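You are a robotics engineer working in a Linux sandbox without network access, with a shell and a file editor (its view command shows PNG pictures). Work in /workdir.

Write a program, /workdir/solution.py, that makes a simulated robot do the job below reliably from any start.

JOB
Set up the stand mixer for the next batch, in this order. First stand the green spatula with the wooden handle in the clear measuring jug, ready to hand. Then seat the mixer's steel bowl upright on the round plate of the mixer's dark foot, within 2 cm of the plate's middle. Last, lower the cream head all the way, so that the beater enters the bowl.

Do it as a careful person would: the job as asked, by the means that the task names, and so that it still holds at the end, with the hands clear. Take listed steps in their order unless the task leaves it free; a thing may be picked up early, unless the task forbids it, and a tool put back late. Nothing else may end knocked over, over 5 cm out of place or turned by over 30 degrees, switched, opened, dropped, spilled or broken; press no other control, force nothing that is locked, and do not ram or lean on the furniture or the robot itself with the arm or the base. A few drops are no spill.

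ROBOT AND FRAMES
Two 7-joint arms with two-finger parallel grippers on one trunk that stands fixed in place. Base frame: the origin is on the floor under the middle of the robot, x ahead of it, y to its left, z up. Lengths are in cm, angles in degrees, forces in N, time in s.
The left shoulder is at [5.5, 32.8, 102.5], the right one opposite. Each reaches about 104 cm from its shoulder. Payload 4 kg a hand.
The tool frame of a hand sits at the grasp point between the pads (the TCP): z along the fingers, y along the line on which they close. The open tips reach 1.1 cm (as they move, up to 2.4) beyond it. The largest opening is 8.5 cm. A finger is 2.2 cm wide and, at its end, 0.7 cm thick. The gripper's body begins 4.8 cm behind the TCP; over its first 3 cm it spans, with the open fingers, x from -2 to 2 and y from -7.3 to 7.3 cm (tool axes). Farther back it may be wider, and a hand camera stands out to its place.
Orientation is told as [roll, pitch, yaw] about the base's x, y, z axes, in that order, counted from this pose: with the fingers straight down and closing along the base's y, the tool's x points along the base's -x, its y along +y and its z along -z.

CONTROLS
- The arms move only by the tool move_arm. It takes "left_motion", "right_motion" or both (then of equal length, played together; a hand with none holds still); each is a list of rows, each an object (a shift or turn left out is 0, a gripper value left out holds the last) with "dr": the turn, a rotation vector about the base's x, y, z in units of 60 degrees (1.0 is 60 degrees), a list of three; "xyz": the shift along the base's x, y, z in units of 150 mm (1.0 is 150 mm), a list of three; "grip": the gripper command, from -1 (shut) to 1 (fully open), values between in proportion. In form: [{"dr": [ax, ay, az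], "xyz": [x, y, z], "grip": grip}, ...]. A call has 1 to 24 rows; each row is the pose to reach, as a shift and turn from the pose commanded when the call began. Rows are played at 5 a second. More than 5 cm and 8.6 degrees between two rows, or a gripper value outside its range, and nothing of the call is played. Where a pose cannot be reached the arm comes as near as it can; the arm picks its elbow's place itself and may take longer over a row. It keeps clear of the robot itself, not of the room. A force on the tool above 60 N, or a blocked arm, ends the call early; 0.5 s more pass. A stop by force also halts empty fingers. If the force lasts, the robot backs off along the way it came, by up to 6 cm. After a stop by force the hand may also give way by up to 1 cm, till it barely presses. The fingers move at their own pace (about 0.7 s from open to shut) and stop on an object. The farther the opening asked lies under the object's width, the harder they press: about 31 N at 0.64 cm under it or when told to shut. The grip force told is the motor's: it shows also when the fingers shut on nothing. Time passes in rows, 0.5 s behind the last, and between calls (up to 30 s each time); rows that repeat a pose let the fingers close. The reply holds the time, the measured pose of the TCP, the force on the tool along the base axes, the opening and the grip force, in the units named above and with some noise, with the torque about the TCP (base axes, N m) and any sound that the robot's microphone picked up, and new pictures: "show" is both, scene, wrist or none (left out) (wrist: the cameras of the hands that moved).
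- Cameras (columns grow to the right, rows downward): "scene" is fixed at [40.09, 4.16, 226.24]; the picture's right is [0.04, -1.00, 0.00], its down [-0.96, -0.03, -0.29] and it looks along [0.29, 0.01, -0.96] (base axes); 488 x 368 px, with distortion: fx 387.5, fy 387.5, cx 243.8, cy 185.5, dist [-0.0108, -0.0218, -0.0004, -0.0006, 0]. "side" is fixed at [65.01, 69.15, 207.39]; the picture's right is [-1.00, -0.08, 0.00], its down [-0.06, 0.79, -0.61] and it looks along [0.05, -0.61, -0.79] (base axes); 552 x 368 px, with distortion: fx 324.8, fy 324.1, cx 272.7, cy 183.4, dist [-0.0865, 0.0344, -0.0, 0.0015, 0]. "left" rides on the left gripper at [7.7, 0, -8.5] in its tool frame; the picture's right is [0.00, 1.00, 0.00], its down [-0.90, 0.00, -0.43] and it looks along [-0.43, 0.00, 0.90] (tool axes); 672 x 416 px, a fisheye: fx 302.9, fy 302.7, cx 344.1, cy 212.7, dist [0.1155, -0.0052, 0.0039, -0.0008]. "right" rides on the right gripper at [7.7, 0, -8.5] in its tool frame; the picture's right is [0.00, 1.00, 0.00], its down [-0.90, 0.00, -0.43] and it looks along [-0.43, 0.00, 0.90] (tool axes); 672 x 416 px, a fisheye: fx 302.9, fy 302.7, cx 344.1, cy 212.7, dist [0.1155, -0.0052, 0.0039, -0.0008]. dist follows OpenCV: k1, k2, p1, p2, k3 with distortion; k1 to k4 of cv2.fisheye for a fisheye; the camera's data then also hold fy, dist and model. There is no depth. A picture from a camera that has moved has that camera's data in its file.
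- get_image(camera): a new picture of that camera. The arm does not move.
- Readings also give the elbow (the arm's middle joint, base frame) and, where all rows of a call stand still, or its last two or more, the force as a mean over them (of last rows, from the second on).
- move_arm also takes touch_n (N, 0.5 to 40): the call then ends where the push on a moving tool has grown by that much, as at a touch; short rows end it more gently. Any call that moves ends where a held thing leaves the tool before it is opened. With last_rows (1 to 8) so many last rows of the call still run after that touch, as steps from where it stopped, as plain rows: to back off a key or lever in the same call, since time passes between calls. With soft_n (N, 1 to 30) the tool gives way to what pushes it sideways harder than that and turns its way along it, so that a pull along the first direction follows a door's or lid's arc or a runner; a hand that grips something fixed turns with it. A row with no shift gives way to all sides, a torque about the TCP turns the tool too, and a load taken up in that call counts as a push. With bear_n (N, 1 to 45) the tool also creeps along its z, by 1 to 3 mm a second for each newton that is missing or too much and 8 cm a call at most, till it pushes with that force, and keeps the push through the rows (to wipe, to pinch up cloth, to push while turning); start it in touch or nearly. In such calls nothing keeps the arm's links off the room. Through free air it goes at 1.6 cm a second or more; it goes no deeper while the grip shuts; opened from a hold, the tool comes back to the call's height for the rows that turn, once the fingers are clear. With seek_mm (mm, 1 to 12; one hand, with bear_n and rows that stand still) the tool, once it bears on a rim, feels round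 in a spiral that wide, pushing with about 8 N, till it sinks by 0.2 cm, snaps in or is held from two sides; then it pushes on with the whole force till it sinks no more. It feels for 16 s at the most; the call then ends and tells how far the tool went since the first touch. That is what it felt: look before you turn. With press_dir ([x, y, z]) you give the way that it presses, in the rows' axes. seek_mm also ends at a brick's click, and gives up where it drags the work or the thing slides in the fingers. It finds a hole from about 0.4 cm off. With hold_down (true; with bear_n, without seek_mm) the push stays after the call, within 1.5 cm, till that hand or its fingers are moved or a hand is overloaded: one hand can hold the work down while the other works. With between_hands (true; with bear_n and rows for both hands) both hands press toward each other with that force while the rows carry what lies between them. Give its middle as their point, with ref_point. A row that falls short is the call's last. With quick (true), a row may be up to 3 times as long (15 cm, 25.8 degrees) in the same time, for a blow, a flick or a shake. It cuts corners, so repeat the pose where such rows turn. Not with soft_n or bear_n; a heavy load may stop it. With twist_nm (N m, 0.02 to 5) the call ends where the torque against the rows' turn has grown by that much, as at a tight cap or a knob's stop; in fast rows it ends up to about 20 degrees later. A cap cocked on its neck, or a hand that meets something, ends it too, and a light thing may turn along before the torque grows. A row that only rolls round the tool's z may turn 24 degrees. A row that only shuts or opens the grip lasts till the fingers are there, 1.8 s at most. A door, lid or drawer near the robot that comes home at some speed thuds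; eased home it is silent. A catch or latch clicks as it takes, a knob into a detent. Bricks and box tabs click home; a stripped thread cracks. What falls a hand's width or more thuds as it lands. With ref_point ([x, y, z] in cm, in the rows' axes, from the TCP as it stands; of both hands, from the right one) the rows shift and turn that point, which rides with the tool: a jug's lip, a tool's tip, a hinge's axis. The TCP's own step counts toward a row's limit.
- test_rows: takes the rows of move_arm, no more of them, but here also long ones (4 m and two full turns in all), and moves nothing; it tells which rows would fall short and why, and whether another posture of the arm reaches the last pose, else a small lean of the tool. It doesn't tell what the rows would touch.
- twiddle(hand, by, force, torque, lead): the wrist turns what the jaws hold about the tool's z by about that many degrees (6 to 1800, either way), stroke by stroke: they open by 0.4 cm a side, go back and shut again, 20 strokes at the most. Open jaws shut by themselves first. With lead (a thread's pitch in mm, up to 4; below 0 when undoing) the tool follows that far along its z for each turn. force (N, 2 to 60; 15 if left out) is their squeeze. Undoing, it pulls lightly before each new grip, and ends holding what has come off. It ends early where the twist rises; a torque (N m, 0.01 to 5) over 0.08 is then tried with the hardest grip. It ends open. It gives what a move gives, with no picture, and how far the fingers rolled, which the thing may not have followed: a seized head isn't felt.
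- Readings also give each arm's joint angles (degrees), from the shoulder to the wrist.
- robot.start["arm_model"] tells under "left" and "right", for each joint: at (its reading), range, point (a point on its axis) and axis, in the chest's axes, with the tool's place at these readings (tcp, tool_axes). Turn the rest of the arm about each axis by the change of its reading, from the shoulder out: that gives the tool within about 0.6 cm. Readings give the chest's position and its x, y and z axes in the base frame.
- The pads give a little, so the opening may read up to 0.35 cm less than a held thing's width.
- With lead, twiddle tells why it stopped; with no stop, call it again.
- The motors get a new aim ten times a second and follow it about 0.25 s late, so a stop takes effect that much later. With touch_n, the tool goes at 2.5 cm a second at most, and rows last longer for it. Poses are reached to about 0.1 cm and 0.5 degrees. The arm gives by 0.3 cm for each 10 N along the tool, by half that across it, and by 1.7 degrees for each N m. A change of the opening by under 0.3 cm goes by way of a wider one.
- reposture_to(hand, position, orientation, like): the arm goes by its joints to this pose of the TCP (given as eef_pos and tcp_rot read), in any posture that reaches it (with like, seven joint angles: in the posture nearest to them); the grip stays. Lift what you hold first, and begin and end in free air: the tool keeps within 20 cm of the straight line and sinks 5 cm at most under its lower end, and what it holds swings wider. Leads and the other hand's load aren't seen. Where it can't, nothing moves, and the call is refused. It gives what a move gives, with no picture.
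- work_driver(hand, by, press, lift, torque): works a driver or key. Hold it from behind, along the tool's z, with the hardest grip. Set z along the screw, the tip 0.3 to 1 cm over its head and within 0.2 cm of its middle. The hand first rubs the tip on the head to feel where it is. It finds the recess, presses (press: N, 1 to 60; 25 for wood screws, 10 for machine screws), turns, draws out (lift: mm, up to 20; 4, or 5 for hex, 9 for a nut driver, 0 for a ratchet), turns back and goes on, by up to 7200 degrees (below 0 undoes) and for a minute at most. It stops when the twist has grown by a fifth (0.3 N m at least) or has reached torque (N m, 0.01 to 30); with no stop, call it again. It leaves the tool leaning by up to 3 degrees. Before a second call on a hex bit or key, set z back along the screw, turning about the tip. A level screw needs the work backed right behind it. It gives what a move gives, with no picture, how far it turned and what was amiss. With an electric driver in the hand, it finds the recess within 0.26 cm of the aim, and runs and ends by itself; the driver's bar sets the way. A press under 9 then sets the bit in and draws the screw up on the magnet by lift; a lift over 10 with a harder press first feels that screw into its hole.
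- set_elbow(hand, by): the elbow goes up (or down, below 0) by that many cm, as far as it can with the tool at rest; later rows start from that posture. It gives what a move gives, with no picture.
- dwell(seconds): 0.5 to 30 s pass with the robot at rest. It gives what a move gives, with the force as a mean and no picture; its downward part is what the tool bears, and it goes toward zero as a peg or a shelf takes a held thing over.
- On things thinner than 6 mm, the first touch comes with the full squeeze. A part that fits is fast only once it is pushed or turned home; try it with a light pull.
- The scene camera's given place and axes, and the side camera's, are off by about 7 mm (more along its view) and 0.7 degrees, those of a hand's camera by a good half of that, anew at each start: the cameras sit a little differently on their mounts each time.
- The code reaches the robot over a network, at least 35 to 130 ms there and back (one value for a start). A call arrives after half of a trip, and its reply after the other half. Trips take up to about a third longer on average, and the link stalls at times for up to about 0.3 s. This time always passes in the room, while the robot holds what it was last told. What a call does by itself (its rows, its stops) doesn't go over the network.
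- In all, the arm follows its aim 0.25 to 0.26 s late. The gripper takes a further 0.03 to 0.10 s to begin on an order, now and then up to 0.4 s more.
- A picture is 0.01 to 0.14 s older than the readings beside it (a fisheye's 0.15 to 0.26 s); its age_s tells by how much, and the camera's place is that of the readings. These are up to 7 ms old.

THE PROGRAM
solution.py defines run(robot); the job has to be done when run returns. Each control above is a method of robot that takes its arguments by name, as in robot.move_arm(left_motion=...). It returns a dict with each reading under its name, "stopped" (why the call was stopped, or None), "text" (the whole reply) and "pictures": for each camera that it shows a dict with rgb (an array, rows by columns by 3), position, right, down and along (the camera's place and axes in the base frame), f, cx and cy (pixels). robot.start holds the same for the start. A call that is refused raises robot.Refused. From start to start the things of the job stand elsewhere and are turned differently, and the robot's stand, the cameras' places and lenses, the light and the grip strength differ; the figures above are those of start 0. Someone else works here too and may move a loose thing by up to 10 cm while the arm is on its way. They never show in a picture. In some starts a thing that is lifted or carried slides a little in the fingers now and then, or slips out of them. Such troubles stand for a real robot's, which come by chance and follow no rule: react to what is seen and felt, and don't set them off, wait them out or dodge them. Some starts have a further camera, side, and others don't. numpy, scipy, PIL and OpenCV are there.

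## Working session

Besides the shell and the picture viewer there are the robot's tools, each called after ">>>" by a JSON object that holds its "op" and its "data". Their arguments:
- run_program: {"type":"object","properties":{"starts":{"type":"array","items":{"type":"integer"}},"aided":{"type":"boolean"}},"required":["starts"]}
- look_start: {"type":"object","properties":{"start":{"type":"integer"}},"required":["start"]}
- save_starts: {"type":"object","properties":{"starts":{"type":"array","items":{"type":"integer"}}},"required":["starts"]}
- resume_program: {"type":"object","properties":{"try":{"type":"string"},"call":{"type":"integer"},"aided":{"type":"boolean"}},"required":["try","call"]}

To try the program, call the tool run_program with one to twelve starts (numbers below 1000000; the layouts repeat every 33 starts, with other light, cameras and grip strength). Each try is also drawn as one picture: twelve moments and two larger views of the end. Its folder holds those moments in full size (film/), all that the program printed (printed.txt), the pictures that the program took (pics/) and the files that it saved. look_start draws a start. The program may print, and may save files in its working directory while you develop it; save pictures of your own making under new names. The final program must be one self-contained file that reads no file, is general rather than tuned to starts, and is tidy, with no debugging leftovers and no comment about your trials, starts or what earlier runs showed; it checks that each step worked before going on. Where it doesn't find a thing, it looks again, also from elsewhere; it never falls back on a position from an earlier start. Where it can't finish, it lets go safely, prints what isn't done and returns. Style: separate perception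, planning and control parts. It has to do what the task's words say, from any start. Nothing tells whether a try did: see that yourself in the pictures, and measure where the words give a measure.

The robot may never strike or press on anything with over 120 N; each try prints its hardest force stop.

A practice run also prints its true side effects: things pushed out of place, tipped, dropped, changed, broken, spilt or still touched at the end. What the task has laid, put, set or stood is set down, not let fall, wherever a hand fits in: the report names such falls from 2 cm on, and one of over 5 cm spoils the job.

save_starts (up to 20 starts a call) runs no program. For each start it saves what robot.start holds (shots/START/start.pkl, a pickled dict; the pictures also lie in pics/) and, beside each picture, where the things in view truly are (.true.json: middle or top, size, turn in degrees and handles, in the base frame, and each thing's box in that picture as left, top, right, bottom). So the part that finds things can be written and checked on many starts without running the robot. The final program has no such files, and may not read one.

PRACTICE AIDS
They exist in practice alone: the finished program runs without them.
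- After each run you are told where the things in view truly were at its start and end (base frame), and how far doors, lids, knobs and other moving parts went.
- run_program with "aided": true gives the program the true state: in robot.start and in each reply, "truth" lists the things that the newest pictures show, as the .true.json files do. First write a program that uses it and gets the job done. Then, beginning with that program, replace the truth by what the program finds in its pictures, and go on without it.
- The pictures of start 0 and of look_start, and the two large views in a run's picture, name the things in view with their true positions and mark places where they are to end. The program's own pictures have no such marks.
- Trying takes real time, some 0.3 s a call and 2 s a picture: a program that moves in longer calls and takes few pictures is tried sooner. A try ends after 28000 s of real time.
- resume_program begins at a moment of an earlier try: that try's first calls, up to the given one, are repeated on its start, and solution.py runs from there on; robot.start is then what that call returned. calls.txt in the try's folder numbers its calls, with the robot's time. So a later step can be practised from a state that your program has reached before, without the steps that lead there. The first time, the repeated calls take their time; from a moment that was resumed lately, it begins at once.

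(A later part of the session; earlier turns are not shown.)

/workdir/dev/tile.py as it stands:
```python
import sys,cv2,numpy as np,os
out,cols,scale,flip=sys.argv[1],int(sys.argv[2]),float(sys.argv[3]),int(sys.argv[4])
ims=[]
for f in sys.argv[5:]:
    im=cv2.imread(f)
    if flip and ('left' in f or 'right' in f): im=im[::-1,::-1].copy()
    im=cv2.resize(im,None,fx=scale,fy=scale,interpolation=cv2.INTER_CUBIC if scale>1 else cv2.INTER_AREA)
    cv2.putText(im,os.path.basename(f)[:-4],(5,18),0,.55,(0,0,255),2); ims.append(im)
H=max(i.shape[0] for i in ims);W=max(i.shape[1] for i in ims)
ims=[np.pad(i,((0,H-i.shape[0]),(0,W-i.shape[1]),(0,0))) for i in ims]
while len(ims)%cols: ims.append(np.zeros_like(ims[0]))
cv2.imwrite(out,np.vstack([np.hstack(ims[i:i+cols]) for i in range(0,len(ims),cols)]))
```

```bash
cd /workdir && cat dev/base.py dev/ex5.py dev/summ.py; python dev/summ.py | head -120
```

```text
import numpy as np, cv2, json, pickle, time
from scipy.spatial.transform import Rotation as Rot
R0=np.diag([-1.,1,-1])
def unit(v): v=np.asarray(v,float); return v/np.linalg.norm(v)
def rot(v): return Rot.from_rotvec(v).as_matrix()
def pose(r,h): return np.array(r[h+'_eef_pos'],float), Rot.from_euler('xyz',r[h+'_tcp_rot'],degrees=True).as_matrix()@R0
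def euler(R): return [float(a) for a in Rot.from_matrix(R@R0).as_euler('xyz',degrees=True)]
def frame(z,x):
    z=unit(z); x=np.asarray(x,float); x=unit(x-z*(x@z)); return np.column_stack([x,np.cross(z,x),z])
CAM=np.array([7.7,0,-8.5]); CA=np.radians(25.5)
def campose(eye,target,up=(0,0,1)):
    a=unit(np.array(target,float)-eye); u=np.asarray(up,float); u=unit(u-a*(u@a))
    z=a*np.cos(CA)+u*np.sin(CA); x=-a*np.sin(CA)+u*np.cos(CA)
    R=frame(z,x); return np.asarray(eye,float)-R@CAM,R
class Ctl:
    def __init__(s,robot): s.robot=robot; s.r=robot.start
    def q(s,h): return np.array(s.r[h+'_joint angles'])
    def path(s,h,poses,**kw):
        poses=list(poses)
        while poses:
            p0,Ra=pose(s.r,h); chunk,poses=poses[:24],poses[24:]
            rows=[{'xyz':list((p-p0)/15),'dr':list(Rot.from_matrix(R@Ra.T).as_rotvec()/np.radians(60))} for p,R in chunk]
            s.r=s.robot.move_arm(**{h+'_motion':rows},**kw)
            if s.r['stopped']: print('STOP',s.r['stopped']); break
        return s.r
    def line(s,h,p,R,step=4,ang=7,**kw):
        p0,Ra=pose(s.r,h); v=Rot.from_matrix(R@Ra.T).as_rotvec()
        n=int(max(np.linalg.norm(p-p0)/step,np.degrees(np.linalg.norm(v))/ang))+1
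        return s.path(h,[(p0+(p-p0)*t,rot(v*t)@Ra) for t in np.arange(1,n+1)/n],**kw)
    def grip(s,h,g,**kw):
        s.r=s.robot.move_arm(**{h+'_motion':[{'grip':g}]},**kw); return s.r
    def rep(s,h,msg=''):
        p,R=pose(s.r,h); print(msg,h,'t',s.r['clock'],'p',p,'rot',s.r[h+'_tcp_rot'],'q',s.r[h+'_joint angles'],'elb',s.r[h+'_elbow'],'F',s.r[h+'_ft_force'],'T',s.r[h+'_torque'],'open',s.r[h+'_opening'],s.r[h+'_grasp_force'])
def run(robot):
    c=Ctl(robot); obs=OBS; arm=Arm(robot.start,'right')
    def hop(w,like=True,msg=''):
        pp,RR,_,_=arm.fk(np.radians(w)[None]); qa=c.q('right')
        try:
            c.r=robot.reposture_to(hand='right',position=list(pp[0]),orientation=euler(RR[0]),**({'like':[float(x) for x in w]} if like else {})); print(msg,'ok',np.round(w),(c.q('right')-w).round(1),pp[0].round(),np.round(euler(RR[0]))); return True
        except robot.Refused as ex:
            print(msg,'REFUSED',np.round(w),pp[0].round(),np.round(euler(RR[0])))
            p0,Ra=pose(c.r,'right'); print('    ',robot.test_rows(right_motion=[{'xyz':list((pp[0]-p0)/15),'dr':list(Rot.from_matrix(RR[0]@Ra.T).as_rotvec()/np.radians(60))}])['text'][:300])
    a=np.array([-79.1,28,-78.4,102.5,44.3,5.4,-62.9]); b=np.array([-64,54,-81,109,86,-39,-28.])
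    goq(c,'right',obs,np.radians(a)); hop(b)
    for t in (.25,.5,.75,1): hop(a+(b-a)*t,msg='part')
    hop(b,False,'nolike')
    lo=np.array([-100,10,-110,60,-90,-80,-100]);hi=np.array([-30,60,-30,125,90,80,100]); n=0
    while n<45:
        q0=c.q('right'); w=np.clip(q0+rng.uniform(-35,35,7),lo,hi)
        if edge_ok(arm,obs,np.radians(q0),np.radians(w),10) and arm.fk(np.radians(w)[None])[0][0,1]<-5: hop(w,msg='rand from %s'%q0.round()); n+=1
import json,pickle,glob,cv2,numpy as np
for s in range(23):
    t=json.load(open(f'shots/{s}/pics/000_scene.true.json'))
    d=pickle.load(open(f'shots/{s}/start.pkl','rb'))
    print(s, list(d['pictures']), d['left_eef_pos'], d['right_eef_pos'], d['chest position'], np.round(d['pictures']['scene']['position'],1), d['pictures']['scene']['f'], d['pictures']['scene']['rgb'].shape)
    for th in t['things']:
        print('    ',{k:v for k,v in th.items() if k not in('box','moves','tilt')})
0 ['scene', 'right', 'left', 'side'] [37.35, 33.55, 112.94] [37.38, -33.54, 112.97] [0.01, 0.01, 102.47] [ 40.1   4.2 226.2] 387.5 (368, 488, 3)
     {'name': 'silicone spatula', 'centre': [59.8, -18.5, 90.6], 'size': [26.6, 5.4, 1.3], 'yaw': 102.0, 'foot_top_z': [90.0, 91.3], 'handles': [[60.8, -23.3, 90.7]]}
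     {'name': 'jug', 'top': [79.9, -25.9, 90.4], 'size': [7.2, 7.2], 'yaw': 155.0}
     {'name': 'mixer bowl', 'centre': [83.3, 34.3, 97.5], 'size': [23.7, 20.0, 15.0], 'yaw': 0.0, 'foot_top_z': [90.0, 105.0], 'handles': [[94.5, 34.3, 100.0]]}
     {'name': 'stand mixer', 'centre': [84.7, 5.0, 101.2], 'size': [25.4, 35.0, 22.4], 'yaw': -90.0, 'foot_top_z': [90.0, 112.4]}
     {'name': 'stand mixer head', 'centre': [94.3, 5.0, 126.2], 'handles': [[83.1, 5.0, 139.9]], 'axis': [0.0, 1.0, 0.0], 'pivot': [98.2, 5.0, 113.2], 'now': 50.0, 'shut_open': [0.0, 50.0]}
1 ['scene', 'right', 'left', 'side'] [37.36, 33.54, 112.93] [37.38, -33.53, 112.93] [-0.01, 0.01, 102.47] [ 61.4 -30.  220.5] 493.1 (368, 488, 3)
     {'name': 'silicone spatula', 'centre': [52.0, -15.5, 90.6], 'size': [26.6, 5.4, 1.3], 'yaw': 92.0, 'foot_top_z': [90.0, 91.3], 'handles': [[52.2, -20.4, 90.7]]}
     {'name': 'jug', 'top': [80.7, -21.7, 90.4], 'size': [7.2, 7.2], 'yaw': 3.0}
     {'name': 'mixer bowl', 'centre': [66.5, 27.0, 97.5], 'size': [23.7, 20.0, 15.0], 'yaw': 0.0, 'foot_top_z': [90.0, 105.0], 'handles': [[77.7, 27.0, 100.0]]}
     {'name': 'stand mixer', 'centre': [79.7, 0.0, 101.2], 'size': [25.4, 35.0, 22.4], 'yaw': -90.0, 'foot_top_z': [90.0, 112.4]}
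     {'name': 'stand mixer head', 'centre': [89.3, 0.0, 126.2], 'handles': [[78.1, 0.0, 139.9]], 'axis': [0.0, 1.0, 0.0], 'pivot': [93.2, 0.0, 113.2], 'now': 50.0, 'shut_open': [0.0, 50.0]}
     {'name': 'dial', 'centre': [64.7, 61.0, 94.8], 'axis': [0.0, 0.0, -1.0], 'pivot': [64.7, 61.0, 93.9], 'now': 0.0, 'shut_open': [0.0, 355.0]}
     {'name': 'kitchen timer', 'centre': [64.7, 61.0, 91.7], 'size': [6.2, 6.2, 3.4], 'yaw': -90.0, 'foot_top_z': [90.0, 93.4]}
2 ['scene', 'right', 'left', 'side'] [37.35, 33.54, 112.93] [37.38, -33.52, 112.94] [0.01, -0.0, 102.48] [ 57.   -3.8 227.8] 414.3 (368, 488, 3)
     {'name': 'silicone spatula', 'centre': [54.9, -15.2, 90.6], 'size': [26.6, 5.4, 1.3], 'yaw': 49.0, 'foot_top_z': [90.0, 91.3], 'handles': [[51.7, -18.9, 90.7]]}
     {'name': 'jug', 'top': [85.7, -24.2, 90.4], 'size': [7.2, 7.2], 'yaw': -20.0}
     {'name': 'mixer bowl', 'centre': [63.3, 27.9, 97.5], 'size': [23.7, 20.0, 15.0], 'yaw': 0.0, 'foot_top_z': [90.0, 105.0], 'handles': [[74.5, 27.9, 100.0]]}
     {'name': 'stand mixer', 'centre': [84.7, 0.0, 101.2], 'size': [25.4, 35.0, 22.4], 'yaw': -90.0, 'foot_top_z': [90.0, 112.4]}
     {'name': 'stand mixer head', 'centre': [94.3, 0.0, 126.2], 'handles': [[83.1, 0.0, 139.9]], 'axis': [0.0, 1.0, 0.0], 'pivot': [98.2, 0.0, 113.2], 'now': 50.0, 'shut_open': [0.0, 50.0]}
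3 ['scene', 'right', 'left', 'side'] [37.34, 33.55, 112.95] [37.38, -33.52, 112.93] [-0.01, 0.03, 102.47] [ 40.9  35.  222.6] 466.6 (368, 488, 3)
     {'name': 'silicone spatula', 'centre': [48.7, -13.8, 90.6], 'size': [26.6, 5.4, 1.3], 'yaw': -65.0, 'foot_top_z': [90.0, 91.3], 'handles': [[46.7, -9.3, 90.7]]}
     {'name': 'jug', 'top': [76.8, -30.8, 90.4], 'size': [7.2, 7.2], 'yaw': 149.0}
     {'name': 'mixer bowl', 'centre': [81.3, 30.7, 97.5], 'size': [23.7, 20.0, 15.0], 'yaw': 0.0, 'foot_top_z': [90.0, 105.0], 'handles': [[92.5, 30.7, 100.0]]}
     {'name': 'stand mixer', 'centre': [82.2, 2.9, 101.2], 'size': [25.4, 35.0, 22.4], 'yaw': -85.0, 'foot_top_z': [90.0, 112.4]}
     {'name': 'stand mixer head', 'centre': [91.8, 3.8, 126.2], 'handles': [[80.6, 2.8, 139.8]], 'axis': [-0.09, 1.0, 0.0], 'pivot': [95.6, 4.1, 113.2], 'now': 49.9, 'shut_open': [0.0, 50.0]}
     {'name': 'measuring jug', 'centre': [75.6, -30.0, 97.2], 'size': [17.3, 12.0, 14.5], 'yaw': 149.0, 'foot_top_z': [90.0, 104.5], 'handles': [[68.7, -25.9, 98.0]]}
     {'name': 'dial', 'centre': [64.7, 61.0, 94.8], 'axis': [0.0, 0.0, -1.0], 'pivot': [64.7, 61.0, 93.9], 'now': 0.0, 'shut_open': [0.0, 355.0]}
     {'name': 'kitchen timer', 'centre': [64.7, 61.0, 91.7], 'size': [6.2, 6.2, 3.4], 'yaw': -90.0, 'foot_top_z': [90.0, 93.4]}
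4 ['scene', 'right', 'left', 'side'] [37.36, 33.57, 112.94] [37.38, -33.56, 112.94] [0.01, -0.01, 102.47] [ 72.3  11.6 233.4] 470.0 (368, 488, 3)
     {'name': 'silicone spatula', 'centre': [51.0, -35.6, 90.6], 'size': [26.6, 5.4, 1.3], 'yaw': -55.0, 'foot_top_z': [90.0, 91.3], 'handles': [[48.2, -31.6, 90.7]]}
     {'name': 'jug', 'top': [72.3, -32.4, 90.4], 'size': [7.2, 7.2], 'yaw': -94.0}
     {'name': 'mixer bowl', 'centre': [72.9, 24.7, 97.5], 'size': [23.7, 20.0, 15.0], 'yaw': 0.0, 'foot_top_z': [90.0, 105.0], 'handles': [[84.1, 24.7, 100.0]]}
     {'name': 'stand mixer', 'centre': [79.3, -1.2, 101.2], 'size': [25.4, 35.0, 22.4], 'yaw': -90.0, 'foot_top_z': [90.0, 112.4]}
     {'name': 'stand mixer head', 'centre': [88.9, -1.1, 126.2], 'handles': [[77.7, -1.2, 139.8]], 'axis': [-0.01, 1.0, 0.0], 'pivot': [92.8, -1.1, 113.2], 'now': 49.9, 'shut_open': [0.0, 50.0]}
     {'name': 'measuring jug', 'centre': [72.2, -33.9, 97.2], 'size': [17.3, 12.0, 14.5], 'yaw': -94.0, 'foot_top_z': [90.0, 104.5], 'handles': [[71.6, -41.9, 98.0]]}
     {'name': 'dial', 'centre': [59.7, 61.0, 94.8], 'axis': [0.0, 0.0, -1.0], 'pivot': [59.7, 61.0, 93.9], 'now': 0.0, 'shut_open': [0.0, 355.0]}
     {'name': 'kitchen timer', 'centre': [59.7, 61.0, 91.7], 'size': [6.2, 6.2, 3.4], 'yaw': -90.0, 'foot_top_z': [90.0, 93.4]}
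5 ['scene', 'right', 'left', 'side'] [37.34, 33.54, 112.96] [37.37, -33.53, 112.92] [0.02, -0.01, 102.48] [ 74.9   9.5 232.5] 404.7 (368, 488, 3)
     {'name': 'silicone spatula', 'centre': [57.5, -16.7, 90.6], 'size': [26.6, 5.4, 1.3], 'yaw': 89.0, 'foot_top_z': [90.0, 91.3], 'handles': [[57.4, -21.6, 90.7]]}
     {'name': 'jug', 'top': [99.4, -26.4, 90.4], 'size': [7.2, 7.2], 'yaw': -140.0}
     {'name': 'mixer bowl', 'centre': [78.9, 26.9, 97.5], 'size': [23.7, 20.0, 15.0], 'yaw': 0.0, 'foot_top_z': [90.0, 105.0], 'handles': [[90.1, 26.9, 100.0]]}
     {'name': 'stand mixer', 'centre': [84.7, 0.0, 101.2], 'size': [25.4, 35.0, 22.4], 'yaw': -90.0, 'foot_top_z': [90.0, 112.4]}
     {'name': 'stand mixer head', 'centre': [94.3, 0.0, 126.2], 'handles': [[83.1, 0.0, 139.9]], 'axis': [0.0, 1.0, 0.0], 'pivot': [98.2, 0.0, 113.2], 'now': 50.0, 'shut_open': [0.0, 50.0]}
6 ['scene', 'right', 'left', 'side'] [37.37, 33.56, 112.96] [37.38, -33.54, 112.93] [-0.01, 0.01, 102.46] [ 55.8  22.8 229. ] 493.1 (368, 488, 3)
     {'name': 'silicone spatula', 'centre': [63.2, -26.3, 90.6], 'size': [26.6, 5.4, 1.3], 'yaw': -178.0, 'foot_top_z': [90.0, 91.3], 'handles': [[68.1, -26.2, 90.7]]}
     {'name': 'jug', 'top': [99.5, -27.3, 90.4], 'size': [7.2, 7.2], 'yaw': 150.0}
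     {'name': 'mixer bowl', 'centre': [76.2, 24.8, 97.5], 'size': [23.7, 20.0, 15.0], 'yaw': 0.0, 'foot_top_z': [90.0, 105.0], 'handles': [[87.4, 24.8, 100.0]]}
     {'name': 'stand mixer', 'centre': [84.7, 0.0, 101.2], 'size': [25.4, 35.0, 22.4], 'yaw': -90.0, 'foot_top_z': [90.0, 112.4]}
     {'name': 'stand mixer head', 'centre': [94.3, 0.0, 126.2], 'handles': [[83.1, 0.0, 139.9]], 'axis': [0.0, 1.0, 0.0], 'pivot': [98.2, 0.0, 113.2], 'now': 50.0, 'shut_open': [0.0, 50.0]}
7 ['scene', 'right', 'left', 'side'] [37.34, 33.55, 112.94] [37.38, -33.53, 112.93] [0.01, -0.01, 102.48] [ 64.8  -3.3 229.1] 493.1 (368, 488, 3)
     {'name': 'silicone spatula', 'centre': [49.3, -3.7, 90.6], 'size': [26.6, 5.4, 1.3], 'yaw': 77.0, 'foot_top_z': [90.0, 91.3], 'handles': [[48.2, -8.5, 90.7]]}
     {'name': 'jug', 'top': [57.5, -27.7, 90.4], 'size': [7.2, 7.2], 'yaw': -166.0}
     {'name': 'mixer bowl', 'centre': [74.4, 34.0, 97.5], 'size': [23.7, 20.0, 15.0], 'yaw': 0.0, 'foot_top_z': [90.0, 105.0], 'handles': [[85.6, 34.0, 100.0]]}
     {'name': 'stand mixer', 'centre': [74.2, 1.3, 101.2], 'size': [25.4, 35.0, 22.4], 'yaw': 1.0, 'foot_top_z': [90.0, 112.4]}
     {'name': 'stand mixer head', 'centre': [73.9, 10.9, 126.2], 'handles': [[74.2, -0.3, 139.8]], 'axis': [-1.0, -0.03, 0.0], 'pivot': [73.8, 14.8, 113.2], 'now': 49.9, 'shut_open': [0.0, 50.0]}
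     {'name': 'measuring jug', 'centre': [56.1, -28.0, 97.2], 'size': [17.3, 12.0, 14.5], 'yaw': -166.0, 'foot_top_z': [90.0, 104.5], 'handles': [[48.3, -29.9, 98.0]]}
8 ['scene', 'right', 'left', 'side'] [37.35, 33.53, 112.93] [37.38, -33.55, 112.94] [-0.0, 0.01, 102.49] [ 69.5 -87.2 188.4] 292.2 (368, 488, 3)
     {'name': 'silicone spatula', 'centre': [54.0, -30.7, 90.6], 'size': [26.6, 5.4, 1.3], 'yaw': -84.0, 'foot_top_z': [90.0, 91.3], 'handles': [[53.5, -25.9, 90.7]]}
     {'name': 'jug', 'top': [94.5, -28.2, 90.4], 'size': [7.2, 7.2], 'yaw': -36.0}
     {'name': 'mixer bowl', 'centre': [61.8, 37.0, 97.5], 'size': [23.7, 20.0, 15.0], 'yaw': 0.0, 'foot_top_z': [90.0, 105.0], 'handles': [[73.0, 37.0, 100.0]]}
     {'name': 'stand mixer', 'centre': [79.7, 5.0, 101.2], 'size': [25.4, 35.0, 22.4], 'yaw': -90.0, 'foot_top_z': [90.0, 112.4]}
     {'name': 'stand mixer head', 'centre': [89.3, 5.0, 126.2], 'handles': [[78.1, 5.0, 139.9]], 'axis': [0.0, 1.0, 0.0], 'pivot': [93.2, 5.0, 113.2], 'now': 50.0, 'shut_open': [0.0, 50.0]}
9 ['scene', 'right', 'left', 'side'] [37.34, 33.55, 112.94] [37.39, -33.53, 112.92] [-0.01, 0.02, 102.47] [ 99.6   5.8 229.8] 465.9 (368, 488, 3)
     {'name': 'silicone spatula', 'centre': [62.8, -23.5, 90.6], 'size': [26.6, 5.4, 1.3], 'yaw': -91.0, 'foot_top_z': [90.0, 91.3], 'handles': [[62.9, -18.6, 90.7]]}
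     {'name': 'jug', 'top': [92.4, -36.0, 90.4], 'size': [7.2, 7.2], 'yaw': -3.0}
     {'name': 'mixer bowl', 'centre': [63.0, 30.7, 97.5], 'size': [23.7, 20.0, 15.0], 'yaw': 0.0, 'foot_top_z': [90.0, 105.0], 'handles': [[74.2, 30.7, 100.0]]}
     {'name': 'stand mixer', 'centre': [84.7, 0.0, 101.2], 'size': [25.4, 35.0, 22.4], 'yaw': -90.0, 'foot_top_z': [90.0, 112.4]}
     {'name': 'stand mixer head', 'centre': [94.3, 0.0, 126.2], 'handles': [[83.1, 0.0, 139.9]], 'axis': [0.0, 1.0, 0.0], 'pivot': [98.2, 0.0, 113.2], 'now': 50.0, 'shut_open': [0.0, 50.0]}
10 ['scene', 'right', 'left', 'side'] [37.37, 33.57, 112.93] [17.36, -65.48, 112.93] [0.0, 0.0, 102.48] [-19.5 -69.5 225.1] 349.7 (368, 488, 3)
     {'name': 'silicone spatula', 'centre': [15.2, -59.3, 90.6], 'size': [26.6, 5.4, 1.3], 'yaw': -130.0, 'foot_top_z': [90.0, 91.3], 'handles': [[18.3, -55.6, 90.7]]}
     {'name': 'jug', 'top': [41.2, -88.2, 90.4], 'size': [7.2, 7.2], 'yaw': 36.0}
     {'name': 'mixer bowl', 'centre': [62.5, -22.9, 97.5], 'size': [23.7, 20.0, 15.0], 'yaw': -45.0, 'foot_top_z': [90.0, 105.0], 'handles': [[70.4, -30.8, 100.0]]}
     {'name': 'stand mixer', 'centre': [66.4, -64.3, 101.2], 'size': [25.4, 35.0, 22.4], 'yaw': -53.0, 'foot_top_z': [90.0, 112.4]}
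     {'name': 'stand mixer head', 'centre': [74.0, -58.4, 126.2], 'handles': [[65.1, -65.3, 139.8]], 'axis': [-0.61, 0.79, 0.0], 'pivot': [77.1, -56.1, 113.2], 'now': 49.9, 'shut_open': [0.0, 50.0]}
     {'name': 'measuring jug', 'centre': [42.4, -87.3, 97.2], 'size': [17.3, 12.0, 14.5], 'yaw': 36.0, 'foot_top_z': [90.0, 104.5], 'handles': [[48.9, -82.6, 98.0]]}
     {'name': 'paper bread bag', 'centre': [23.1, -103.7, 104.5], 'corners': [[37.0, -99.5, 91.7], [27.4, -89.9, 119.6], [9.3, -107.9, 96.6], [18.9, -117.6, 119.6]], 'top_z': 131.1}
     {'name': 'stand mixer beater', 'centre': [60.5, -68.8, 122.4], 'axis': [0.61, 0.47, 0.64], 'pivot': [64.0, -66.1, 126.0], 'now': 0.0, 'shut_open': [0.0, 180.0]}
11 ['scene', 'right', 'left', 'side'] [37.34, 33.55, 112.94] [37.38, -33.52, 112.94] [-0.0, -0.01, 102.49] [ 52.2  -2.3 230.7] 428.9 (368, 488, 3)
     {'name': 'silicone spatula', 'centre': [58.5, -17.0, 90.6], 'size': [26.6, 5.4, 1.3], 'yaw': 101.0, 'foot_top_z': [90.0, 91.3], 'handles': [[59.4, -21.8, 90.7]]}
     {'name': 'jug', 'top': [88.1, -32.2, 90.4], 'size': [7.2, 7.2], 'yaw': -108.0}
     {'name': 'mixer bowl', 'centre': [70.1, 29.1, 97.5], 'size': [23.7, 20.0, 15.0], 'yaw': 0.0, 'foot_top_z': [90.0, 105.0], 'handles': [[81.3, 29.1, 100.0]]}
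     {'name': 'stand mixer', 'centre': [84.7, 0.0, 101.2], 'size': [25.4, 35.0, 22.4], 'yaw': -90.0, 'foot_top_z': [90.0, 112.4]}
     {'name': 'stand mixer head', 'centre': [94.3, 0.0, 126.2], 'handles': [[83.1, 0.0, 139.9]], 'axis': [0.0, 1.0, 0.0], 'pivot': [98.2, 0.0, 113.2], 'now': 50.0, 'shut_open': [0.0, 50.0]}
12 ['scene', 'right', 'left', 'side'] [37.35, 33.56, 112.95] [37.4, -33.54, 112.93] [0.0, 0.02, 102.48] [ 47.6  12.9 228.5] 444.9 (368, 488, 3)
     {'name': 'silicone spatula', 'centre': [58.6, -8.1, 90.6], 'size': [26.6, 5.4, 1.3], 'yaw': -75.0, 'foot_top_z': [90.0, 91.3], 'handles': [[57.3, -3.4, 90.7]]}
     {'name': 'jug', 'top': [71.6, -34.3, 90.4], 'size': [7.2, 7.2], 'yaw': -143.0}
     {'name': 'mixer bowl', 'centre': [65.6, 30.1, 97.5], 'size': [23.7, 20.0, 15.0], 'yaw': 0.0, 'foot_top_z': [90.0, 105.0], 'handles': [[76.8, 30.1, 100.0]]}
     {'name': 'stand mixer', 'centre': [83.0, -1.6, 101.2], 'size': [25.4, 35.0, 22.4], 'yaw': -5.0, 'foot_top_z': [90.0, 112.4]}
     {'name': 'stand mixer head', 'centre': [83.8, 8.0, 126.2], 'handles': [[82.9, -3.2, 139.8]], 'axis': [-1.0, 0.09, 0.0], 'pivot': [84.2, 11.8, 113.2], 'now': 49.9, 'shut_open': [0.0, 50.0]}
     {'name': 'measuring jug', 'centre': [70.4, -35.2, 97.2], 'size': [17.3, 12.0, 14.5], 'yaw': -143.0, 'foot_top_z': [90.0, 104.5], 'handles': [[64.0, -40.0, 98.0]]}
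13 ['scene', 'right', 'left', 'side'] [37.35, 33.55, 112.95] [37.39, -33.54, 112.93] [0.0, 0.01, 102.48] [ 55.5 -21.9 222.8] 437.1 (368, 488, 3)
     {'name': 'silicone spatula', 'centre': [57.1, 2.7, 90.6], 'size': [26.6, 5.4, 1.3], 'yaw': -96.0, 'foot_top_z': [90.0, 91.3], 'handles': [[57.6, 7.6, 90.7]]}
     {'name': 'jug', 'top': [78.6, -24.4, 90.4], 'size': [7.2, 7.2], 'yaw': 160.0}
     {'name': 'mixer bowl', 'centre': [71.5, 32.8, 97.5], 'size': [23.7, 20.0, 15.0], 'yaw': 0.0, 'foot_top_z': [90.0, 105.0], 'handles': [[82.7, 32.8, 100.0]]}
     {'name': 'stand mixer', 'centre': [84.7, 5.0, 101.2], 'size': [25.4, 35.0, 22.4], 'yaw': -90.0, 'foot_top_z': [90.0, 112.4]}
     {'name': 'stand mixer head', 'centre': [94.3, 5.0, 126.2], 'handles': [[83.1, 5.0, 139.9]], 'axis': [0.0, 1.0, 0.0], 'pivot': [98.2, 5.0, 113.2], 'now': 50.0, 'shut_open': [0.0, 50.0]}
     {'name': 'measuring jug', 'centre': [77.2, -23.9, 97.2], 'size': [17.3, 12.0, 14.5], 'yaw': 160.0, 'foot_top_z': [90.0, 104.5], 'handles': [[69.7, -21.2, 98.0]]}
14 ['scene', 'right', 'left', 'side'] [37.34, 33.55, 112.92] [37.39, -33.53, 112.96] [-0.0, -0.01, 102.47] [ 36.9  -4.4 226. ] 372.9 (368, 488, 3)
     {'name': 'silicone spatula', 'centre': [57.8, -1.0, 90.6], 'size': [26.6, 5.4, 1.3], 'yaw': 95.0, 'foot_top_z': [90.0, 91.3], 'handles': [[58.2, -5.9, 90.7]]}
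     {'name': 'jug', 'top': [61.4, -29.1, 90.4], 'size': [7.2, 7.2], 'yaw': -97.0}
     {'name': 'mixer bowl', 'centre': [88.3, 33.7, 97.5], 'size': [23.7, 20.0, 15.0], 'yaw': 0.0, 'foot_top_z': [90.0, 105.0], 'handles': [[99.5, 33.7, 100.0]]}
     {'name': 'stand mixer', 'centre': [84.7, 5.0, 101.2], 'size': [25.4, 35.0, 22.4], 'yaw': -90.0, 'foot_top_z': [90.0, 112.4]}
     {'name': 'stand mixer head', 'centre': [94.3, 5.0, 126.2], 'handles': [[83.1, 5.0, 139.9]], 'axis': [0.0, 1.0, 0.0], 'pivot': [98.2, 5.0, 113.2], 'now': 50.0, 'shut_open': [0.0, 50.0]}
     {'name': 'measuring jug', 'centre': [61.2, -30.6, 97.2], 'size': [17.3, 12.0, 14.5], 'yaw': -97.0, 'foot_top_z': [90.0, 104.5], 'handles': [[60.3, -38.5, 98.0]]}
15 ['scene', 'right', 'left', 'side'] [37.35, 33.53, 112.93] [37.38, -33.53, 112.94] [0.01, 0.01, 102.5] [ 42.6  18.2 229.2] 472.4 (368, 488, 3)
     {'name': 'silicone spatula', 'centre': [57.6, -34.1, 90.6], 'size': [26.6, 5.4, 1.3], 'yaw': 133.0, 'foot_top_z': [90.0, 91.3], 'handles': [[61.0, -37.7, 90.7]]}
     {'name': 'jug', 'top': [90.4, -34.6, 90.4], 'size': [7.2, 7.2], 'yaw': 76.0}
     {'name': 'mixer bowl', 'centre': [67.8, 26.8, 97.5], 'size': [23.7, 20.0, 15.0], 'yaw': 0.0, 'foot_top_z': [90.0, 105.0], 'handles': [[79.0, 26.8, 100.0]]}
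     {'name': 'stand mixer', 'centre': [79.7, 0.0, 101.2], 'size': [25.4, 35.0, 22.4], 'yaw': -90.0, 'foot_top_z': [90.0, 112.4]}
     {'name': 'stand mixer head', 'centre': [89.3, 0.0, 126.2], 'handles': [[78.1, 0.0, 139.9]], 'axis': [0.0, 1.0, 0.0], 'pivot': [93.2, 0.0, 113.2], 'now': 50.0, 'shut_open': [0.0, 50.0]}
     {'name': 'dial', 'centre': [64.7, 61.0, 94.8], 'axis': [0.0, 0.0, -1.0], 'pivot': [64.7, 61.0, 93.9], 'now': 0.0, 'shut_open': [0.0, 355.0]}
     {'name': 'kitchen timer', 'centre': [64.7, 61.0, 91.7], 'size': [6.2, 6.2, 3.4], 'yaw': -90.0, 'foot_top_z': [90.0, 93.4]}
16 ['scene', 'right', 'left', 'side'] [37.34, 33.54, 112.96] [37.37, -33.53, 112.94] [-0.01, 0.01, 102.48] [ 79.3  -4.3 229.1] 493.1 (368, 488, 3)
     {'name': 'silicone spatula', 'centre': [52.8, -15.9, 90.6], 'size': [26.6, 5.4, 1.3], 'yaw': 82.0, 'foot_top_z': [90.0, 91.3], 'handles': [[52.1, -20.8, 90.7]]}
     {'name': 'jug', 'top': [72.4, -38.0, 90.4], 'size': [7.2, 7.2], 'yaw': -97.0}
     {'name': 'mixer bowl', 'centre': [75.3, 25.4, 97.5], 'size': [23.7, 20.0, 15.0], 'yaw': 0.0, 'foot_top_z': [90.0, 105.0], 'handles': [[86.5, 25.4, 100.0]]}
     {'name': 'stand mixer', 'centre': [79.7, -5.0, 101.2], 'size': [25.4, 35.0, 22.4], 'yaw': -90.0, 'foot_top_z': [90.0, 112.4]}
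     {'name': 'stand mixer head', 'centre': [89.3, -5.0, 126.2], 'handles': [[78.1, -5.0, 139.9]], 'axis': [0.0, 1.0, 0.0], 'pivot': [93.2, -5.0, 113.2], 'now': 50.0, 'shut_open': [0.0, 50.0]}
     {'name': 'measuring jug', 'centre': [72.2, -39.5, 97.2], 'size': [17.3, 12.0, 14.5], 'yaw': -97.0, 'foot_top_z': [90.0, 104.5], 'handles': [[71.3, -47.4, 98.0]]}
```

```bash
cd /workdir && python dev/tile.py dev/t.png 2 1.4 0 shots/0/pics/000_scene.png shots/0/pics/000_side.png shots/0/pics/000_left.png shots/0/pics/000_right.png; python dev/summ.py | tail -n +121; cat dev/kin0.py; ls runs/*/pics | head -100
```

```text
     {'name': 'dial', 'centre': [64.7, 56.0, 94.8], 'axis': [0.0, 0.0, -1.0], 'pivot': [64.7, 56.0, 93.9], 'now': 0.0, 'shut_open': [0.0, 355.0]}
     {'name': 'kitchen timer', 'centre': [64.7, 56.0, 91.7], 'size': [6.2, 6.2, 3.4], 'yaw': -90.0, 'foot_top_z': [90.0, 93.4]}
17 ['scene', 'right', 'left', 'side'] [37.36, 33.54, 112.93] [37.38, -33.52, 112.94] [0.0, -0.0, 102.49] [ 50.4 -24.9 229.8] 432.2 (368, 488, 3)
     {'name': 'silicone spatula', 'centre': [62.9, -33.1, 90.6], 'size': [26.6, 5.4, 1.3], 'yaw': -30.0, 'foot_top_z': [90.0, 91.3], 'handles': [[58.6, -30.7, 90.7]]}
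     {'name': 'jug', 'top': [86.5, -30.0, 90.4], 'size': [7.2, 7.2], 'yaw': 12.0}
     {'name': 'mixer bowl', 'centre': [75.8, 28.6, 97.5], 'size': [23.7, 20.0, 15.0], 'yaw': 0.0, 'foot_top_z': [90.0, 105.0], 'handles': [[87.0, 28.6, 100.0]]}
     {'name': 'stand mixer', 'centre': [85.1, -6.3, 101.2], 'size': [25.4, 35.0, 22.4], 'yaw': -86.0, 'foot_top_z': [90.0, 112.4]}
     {'name': 'stand mixer head', 'centre': [94.7, -5.6, 126.2], 'handles': [[83.5, -6.4, 139.8]], 'axis': [-0.07, 1.0, 0.0], 'pivot': [98.6, -5.3, 113.2], 'now': 49.9, 'shut_open': [0.0, 50.0]}
18 ['scene', 'right', 'left', 'side'] [37.35, 33.54, 112.94] [37.39, -33.54, 112.93] [-0.02, 0.01, 102.47] [ 73.2   8.7 230.1] 439.7 (368, 488, 3)
     {'name': 'silicone spatula', 'centre': [56.9, -9.7, 90.6], 'size': [26.6, 5.4, 1.3], 'yaw': 87.0, 'foot_top_z': [90.0, 91.3], 'handles': [[56.6, -14.6, 90.7]]}
     {'name': 'jug', 'top': [94.5, -25.7, 90.4], 'size': [7.2, 7.2], 'yaw': -26.0}
     {'name': 'mixer bowl', 'centre': [67.6, 26.6, 97.5], 'size': [23.7, 20.0, 15.0], 'yaw': 0.0, 'foot_top_z': [90.0, 105.0], 'handles': [[78.8, 26.6, 100.0]]}
     {'name': 'stand mixer', 'centre': [84.7, 0.0, 101.2], 'size': [25.4, 35.0, 22.4], 'yaw': -90.0, 'foot_top_z': [90.0, 112.4]}
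     {'name': 'stand mixer head', 'centre': [94.3, 0.0, 126.2], 'handles': [[83.1, 0.0, 139.9]], 'axis': [0.0, 1.0, 0.0], 'pivot': [98.2, 0.0, 113.2], 'now': 50.0, 'shut_open': [0.0, 50.0]}
19 ['scene', 'right', 'left', 'side'] [37.36, 33.56, 112.93] [37.4, -33.53, 112.94] [0.01, 0.01, 102.48] [ 82.4  -0.3 230.7] 482.3 (368, 488, 3)
     {'name': 'silicone spatula', 'centre': [68.9, -32.7, 90.6], 'size': [26.6, 5.4, 1.3], 'yaw': 94.0, 'foot_top_z': [90.0, 91.3], 'handles': [[69.2, -37.6, 90.7]]}
     {'name': 'jug', 'top': [83.4, -31.0, 90.4], 'size': [7.2, 7.2], 'yaw': -12.0}
     {'name': 'mixer bowl', 'centre': [70.9, 26.4, 97.5], 'size': [23.7, 20.0, 15.0], 'yaw': 0.0, 'foot_top_z': [90.0, 105.0], 'handles': [[82.1, 26.4, 100.0]]}
     {'name': 'stand mixer', 'centre': [84.7, 0.0, 101.2], 'size': [25.4, 35.0, 22.4], 'yaw': -90.0, 'foot_top_z': [90.0, 112.4]}
     {'name': 'stand mixer head', 'centre': [94.3, 0.0, 126.2], 'handles': [[83.1, 0.0, 139.9]], 'axis': [0.0, 1.0, 0.0], 'pivot': [98.2, 0.0, 113.2], 'now': 50.0, 'shut_open': [0.0, 50.0]}
20 ['scene', 'right', 'left', 'side'] [37.33, 33.55, 112.95] [37.37, -33.52, 112.92] [-0.0, 0.01, 102.47] [ 61.6 -29.4 233.8] 364.9 (368, 488, 3)
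     {'name': 'silicone spatula', 'centre': [56.3, -40.8, 90.6], 'size': [26.6, 5.4, 1.3], 'yaw': -110.0, 'foot_top_z': [90.0, 91.3], 'handles': [[58.0, -36.2, 90.7]]}
     {'name': 'jug', 'top': [87.9, -31.3, 90.4], 'size': [7.2, 7.2], 'yaw': -168.0}
     {'name': 'mixer bowl', 'centre': [58.4, 23.2, 97.5], 'size': [23.7, 20.0, 15.0], 'yaw': 0.0, 'foot_top_z': [90.0, 105.0], 'handles': [[69.6, 23.2, 100.0]]}
     {'name': 'stand mixer', 'centre': [86.5, 6.8, 101.2], 'size': [25.4, 35.0, 22.4], 'yaw': -173.0, 'foot_top_z': [90.0, 112.4]}
     {'name': 'stand mixer head', 'centre': [87.6, -2.7, 126.2], 'handles': [[86.3, 8.4, 139.8]], 'axis': [0.99, 0.11, 0.0], 'pivot': [88.1, -6.6, 113.2], 'now': 49.9, 'shut_open': [0.0, 50.0]}
     {'name': 'dial', 'centre': [64.7, 56.0, 94.8], 'axis': [0.0, 0.0, -1.0], 'pivot': [64.7, 56.0, 93.9], 'now': 0.0, 'shut_open': [0.0, 355.0]}
     {'name': 'kitchen timer', 'centre': [64.7, 56.0, 91.7], 'size': [6.2, 6.2, 3.4], 'yaw': -90.0, 'foot_top_z': [90.0, 93.4]}
21 ['scene', 'right', 'left', 'side'] [37.35, 33.55, 112.95] [37.39, -33.53, 112.93] [0.02, -0.0, 102.5] [ 98.2  26.1 224.8] 415.3 (368, 488, 3)
     {'name': 'silicone spatula', 'centre': [61.0, -15.0, 90.6], 'size': [26.6, 5.4, 1.3], 'yaw': -99.0, 'foot_top_z': [90.0, 91.3], 'handles': [[61.8, -10.2, 90.7]]}
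     {'name': 'jug', 'top': [91.3, -22.0, 90.4], 'size': [7.2, 7.2], 'yaw': -12.0}
     {'name': 'mixer bowl', 'centre': [65.6, 41.2, 97.5], 'size': [23.7, 20.0, 15.0], 'yaw': 0.0, 'foot_top_z': [90.0, 105.0], 'handles': [[76.8, 41.2, 100.0]]}
     {'name': 'stand mixer', 'centre': [84.7, 0.0, 101.2], 'size': [25.4, 35.0, 22.4], 'yaw': -90.0, 'foot_top_z': [90.0, 112.4]}
     {'name': 'stand mixer head', 'centre': [94.3, 0.0, 126.2], 'handles': [[83.1, 0.0, 139.9]], 'axis': [0.0, 1.0, 0.0], 'pivot': [98.2, 0.0, 113.2], 'now': 50.0, 'shut_open': [0.0, 50.0]}
22 ['scene', 'right', 'left', 'side'] [37.36, 33.55, 112.93] [37.39, -33.54, 112.94] [-0.0, -0.01, 102.46] [ 72.8  -2.6 228.2] 473.6 (368, 488, 3)
     {'name': 'silicone spatula', 'centre': [48.7, -20.5, 90.6], 'size': [26.6, 5.4, 1.3], 'yaw': -96.0, 'foot_top_z': [90.0, 91.3], 'handles': [[49.2, -15.6, 90.7]]}
     {'name': 'jug', 'top': [70.3, -34.2, 90.4], 'size': [7.2, 7.2], 'yaw': 25.0}
     {'name': 'mixer bowl', 'centre': [70.2, 24.0, 97.5], 'size': [23.7, 20.0, 15.0], 'yaw': 0.0, 'foot_top_z': [90.0, 105.0], 'handles': [[81.4, 24.0, 100.0]]}
     {'name': 'stand mixer', 'centre': [76.3, -1.1, 101.2], 'size': [25.4, 35.0, 22.4], 'yaw': -91.0, 'foot_top_z': [90.0, 112.5]}
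     {'name': 'stand mixer head', 'centre': [85.8, -1.3, 126.2], 'handles': [[74.5, -1.2, 139.8]], 'axis': [0.01, 1.0, 0.0], 'pivot': [89.8, -1.3, 113.2], 'now': 49.5, 'shut_open': [0.0, 50.0]}
     {'name': 'measuring jug', 'centre': [71.6, -33.6, 97.2], 'size': [17.3, 12.0, 14.5], 'yaw': 25.0, 'foot_top_z': [90.0, 104.5], 'handles': [[78.9, -30.2, 98.0]]}
     {'name': 'dial', 'centre': [59.7, 61.0, 94.8], 'axis': [0.0, 0.0, -1.0], 'pivot': [59.7, 61.0, 93.9], 'now': 0.0, 'shut_open': [0.0, 355.0]}
     {'name': 'kitchen timer', 'centre': [59.7, 61.0, 91.7], 'size': [6.2, 6.2, 3.4], 'yaw': -90.0, 'foot_top_z': [90.0, 93.4]}
TOP=90.0
def norm(v): return np.linalg.norm(v,axis=-1)
def skew(a): return np.array([[0,-a[2],a[1]],[a[2],0,-a[0]],[-a[1],a[0],0]])
class Arm:
    def __init__(s,start,h):
        m=start['arm_model'][h]; o=np.array(start['chest position']); C=np.array(start['chest axes'])
        s.at=np.radians(m['at']); s.lo,s.hi=np.radians(m['range']).T
        s.point=o+np.array(m['point'])@C; s.axis=np.array([unit(a) for a in np.array(m['axis'])@C])
        s.tcp=o+np.array(m['tcp'])@C; s.tool=Rot.from_matrix((np.array(m['tool_axes'])@C).T).as_matrix()
        s.K=np.array([skew(a) for a in s.axis]); s.KK=s.K@s.K
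    def fk(s,q):
        d=q-s.at; n=len(q); R=np.broadcast_to(np.eye(3),(n,3,3)); t=np.zeros((n,3)); P=np.empty((n,7,3)); A=np.empty((n,7,3))
        for i in range(7):
            P[:,i]=R@s.point[i]+t; A[:,i]=R@s.axis[i]
            R=R@(np.eye(3)+np.sin(d[:,i,None,None])*s.K[i]+(1-np.cos(d[:,i,None,None]))*s.KK[i]); t=P[:,i]-R@s.point[i]
        return R@s.tcp+t,R@s.tool,P,A
    def ik(s,q,p,R,n=40):
        for i in range(n):
            pp,RR,P,A=s.fk(q)
            J=np.concatenate([np.cross(A,(pp[:,None]-P)/100),A*.3],2)
            e=np.c_[(p-pp)/100,.3*Rot.from_matrix(R@RR.transpose(0,2,1)).as_rotvec()]
            dq=(J@np.linalg.solve(J.transpose(0,2,1)@J+2e-4*np.eye(6),e[...,None]))[...,0]
            q=np.clip(q+dq/np.maximum(1,np.abs(dq).max(1,keepdims=True)/.5),s.lo+.1,s.hi-.1)
        return q,norm(e)*100
    def spheres(s,q):
        p,R,P,A=s.fk(q)
        t=np.linspace(0,1,6)[None,:,None]
        up=P[:,1,None]*(1-t)+P[:,3,None]*t; fo=P[:,3,None]*(1-t)+P[:,5,None]*t
        tool=p[:,None]+TOOL[:,:3]@R.transpose(0,2,1)
        return np.concatenate([up[:,2:],fo[:,1:],tool],1),np.r_[[6]*4,[5.5]*5,TOOL[:,3]]
TOOL=np.array([[0,0,-26,5],[0,0,-21,5],[0,0,-16,5],[0,0,-10,4.5],[7.7,0,-10,3.5],[6,0,-16,4],[0,5,-6,2.8],[0,-5,-6,2.8],[0,4.6,-.5,1.8],[0,-4.6,-.5,1.8]])
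def box(c,half,R=np.eye(3)):
    def f(x):
        d=np.abs((x-c)@R)-half; return norm(np.maximum(d,0))+np.minimum(d.max(-1),0)
    return f
def clear(arm,obs,q):
    x,r=arm.spheres(q); d=x[...,2]-TOP
    for o in obs: d=np.minimum(d,o(x))
    own=(norm(x[:,9:,None]-np.stack([arm.point[0],arm.point[1],arm.point[1]+[0,0,5]])[None,None])-7-r[9:,None]).min((1,2))
    return np.minimum((d-r).min(1),own)
def edge_ok(arm,obs,a,b,m):
    n=int(np.abs(b-a).max()/.04)+2
    return clear(arm,obs,np.linspace(a,b,n)).min()>m
rng=np.random.default_rng(0)
def rrt(arm,obs,a,b,m=2):
    m=min(m,clear(arm,obs,np.array([a,b])).min()-.1)
    if edge_ok(arm,obs,a,b,m): return [a,b]
    for k in range(1,30):
        V=(a+b)/2+rng.normal(size=(60,7))*.08*k; V=np.clip(V,arm.lo+.1,arm.hi-.1); V=V[clear(arm,obs,V)>m]
        for v in V[np.argsort(norm(V-a)+norm(V-b))]:
            if edge_ok(arm,obs,a,v,m) and edge_ok(arm,obs,v,b,m): return [a,v,b]
def goto(c,h,obs,p,R,m=2):
    arm=Arm(c.robot.start,h); q0=np.radians(c.q(h))
    q,e=arm.ik(np.r_[q0[None],q0+rng.normal(size=(60,7))*.6,rng.uniform(arm.lo,arm.hi,(100,7))],p,R)
    o='left' if h=='right' else 'right'; ox,orr=Arm(c.robot.start,o).spheres(np.radians(c.q(o))[None])
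    obs=obs+[lambda x:(norm(x[...,None,:]-ox[0])-orr).min(-1)]
    q=q[(e<.05)&(clear(arm,obs,q)>m)]
    if not len(q): print('no ik',p.round()); return False
    el=arm.fk(q)[2][:,3,2]
    for g in q[np.argsort(norm(q-q0)+np.maximum(125-el,0)*.1)][:3]:
        path=rrt(arm,obs,q0,g,m)
        if path is None: continue
        for a,b in zip(path,path[1:]):
            n=int(np.abs(b-a).max()/np.radians(60))+1
            for w in np.linspace(a,b,n+1)[1:]:
                pp,RR,_,_=arm.fk(w[None]); t0=c.r['clock']; qa=c.q(h)
                try: c.r=c.robot.reposture_to(hand=h,position=list(pp[0]),orientation=euler(RR[0]),like=list(np.degrees(w)))
                except c.robot.Refused as ex: print('REFUSED',ex,np.degrees(w).round(),qa); return False
                print('  hop %.0f deg dt %.1f'%(np.abs(np.degrees(w)-qa).max(),c.r['clock']-t0),'qerr',(c.q(h)-np.degrees(w)).round(1),'perr %.2f'%norm(pose(c.r,h)[0]-pp[0]),c.r['stopped'])
        return True
    print('no path'); return False
def interp(a,b,step=3,ang=6):
    v=Rot.from_matrix(b[1]@a[1].T).as_rotvec(); n=int(max(norm(b[0]-a[0])/step,np.degrees(norm(v))/ang))+1
    return [(a[0]+(b[0]-a[0])*t,rot(v*t)@a[1]) for t in np.arange(1,n+1)/n]
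def bestq(c,h,obs,keys):
    arm=Arm(c.robot.start,h); q0=np.radians(c.q(h))
    q,e=arm.ik(rng.uniform(arm.lo,arm.hi,(150,7)),*keys[0],60); q=q[e<.05]; qs=q.copy(); m=np.full(len(q),9.); el=np.full(len(q),200.)
    for a,b in zip(keys,keys[1:]):
        for p,R in interp(a,b):
            q,e=arm.ik(q,p,R,3); m=np.minimum(m,np.where(e<.1,np.minimum(q-arm.lo,arm.hi-q).min(1),-1)); m=np.minimum(m,np.abs(q[:,5])+.15); el=np.minimum(el,arm.fk(q)[2][:,3,2])
    s=np.minimum(m,.5)*10-np.maximum(120-el,0)*.2-norm(qs-q0)*.3; i=s.argmax(); print('bestq',np.degrees(qs[i]).round(),np.degrees(q[i]).round(),'margin',np.degrees(m[i]).round(),'elbow',el[i].round())
    return qs[i]
def goq(c,h,obs,g):
    arm=Arm(c.robot.start,h); q0=np.radians(c.q(h)); path=rrt(arm,obs,q0,g,2)
    for a,b in zip(path,path[1:]):
        n=int(np.abs(b-a).max()/np.radians(40))+1
        for w in np.linspace(a,b,n+1)[1:]:
            pp,RR,_,_=arm.fk(w[None])
            c.r=c.robot.reposture_to(hand=h,position=list(pp[0]),orientation=euler(RR[0]),like=list(np.degrees(w)))
    print('qerr',(c.q(h)-np.degrees(g)).round(1))
OBS=[box(np.array([86,5,125.]),np.array([16,7,17.])),box(np.array([85,5,92.]),np.array([18,13,3.])),box(np.array([83,34,97.]),np.array([10,10,8.])),box(np.array([80,-26,97.]),np.array([6,6,8.])),
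         box(np.array([95,-62,110.]),np.array([14,18,22.])),box(np.array([125,0,110.]),np.array([13,200,200.])),box(np.array([80,120,110.]),np.array([45,40,100.])),box(np.array([-18,0,130.]),np.array([12,12,45.]))]
Z=np.array([0,0,1.])
def hd(a): a=np.radians(a); return np.array([np.cos(a),np.sin(a),0])
def weigh(c,h,msg,s=2):
    c.r=c.robot.dwell(seconds=s); c.rep(h,msg)
def thing(r,n): return [t for t in r['truth'] if t['name']==n]
runs/003_start0/pics:
000_left.json
000_left.png
000_right.json
000_right.png
000_scene.json
000_scene.png
000_side.json
000_side.png
011_left.json
011_left.png
014_left.json
014_left.png
018_left.json
018_left.png
021_left.json
021_left.png
025_left.json
025_left.png
028_left.json
028_left.png
031_left.json
031_left.png
035_left.json
035_left.png
039_left.json
039_left.png
042_left.json
042_left.png
046_left.json
046_left.png
049_left.json
049_left.png
053_right.json
053_right.png
056_right.json
056_right.png
059_right.json
059_right.png
063_right.json
063_right.png
066_right.json
066_right.png
069_right.json
069_right.png
073_right.json
073_right.png
076_right.json
076_right.png
079_right.json
079_right.png

runs/004_start0/pics:
000_left.json
000_left.png
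000_right.json
000_right.png
000_scene.json
000_scene.png
000_side.json
000_side.png
004_right.json
004_right.png
006_right.json
006_right.png
009_right.json
009_right.png
014_right.json
014_right.png
020_right.json
020_right.png
026_right.json
026_right.png
030_right.json
030_right.png
034_right.json
034_right.png
038_right.json
038_right.png
043_left.json
043_left.png
047_left.json
047_left.png
051_left.json
051_left.png
054_left.json
054_left.png
056_left.json
056_left.png

runs/005_start0/pics:
000_left.json
000_left.png
000_right.json
000_right.png
000_scene.json
000_scene.png
000_side.json
000_side.png
010_left.json
```

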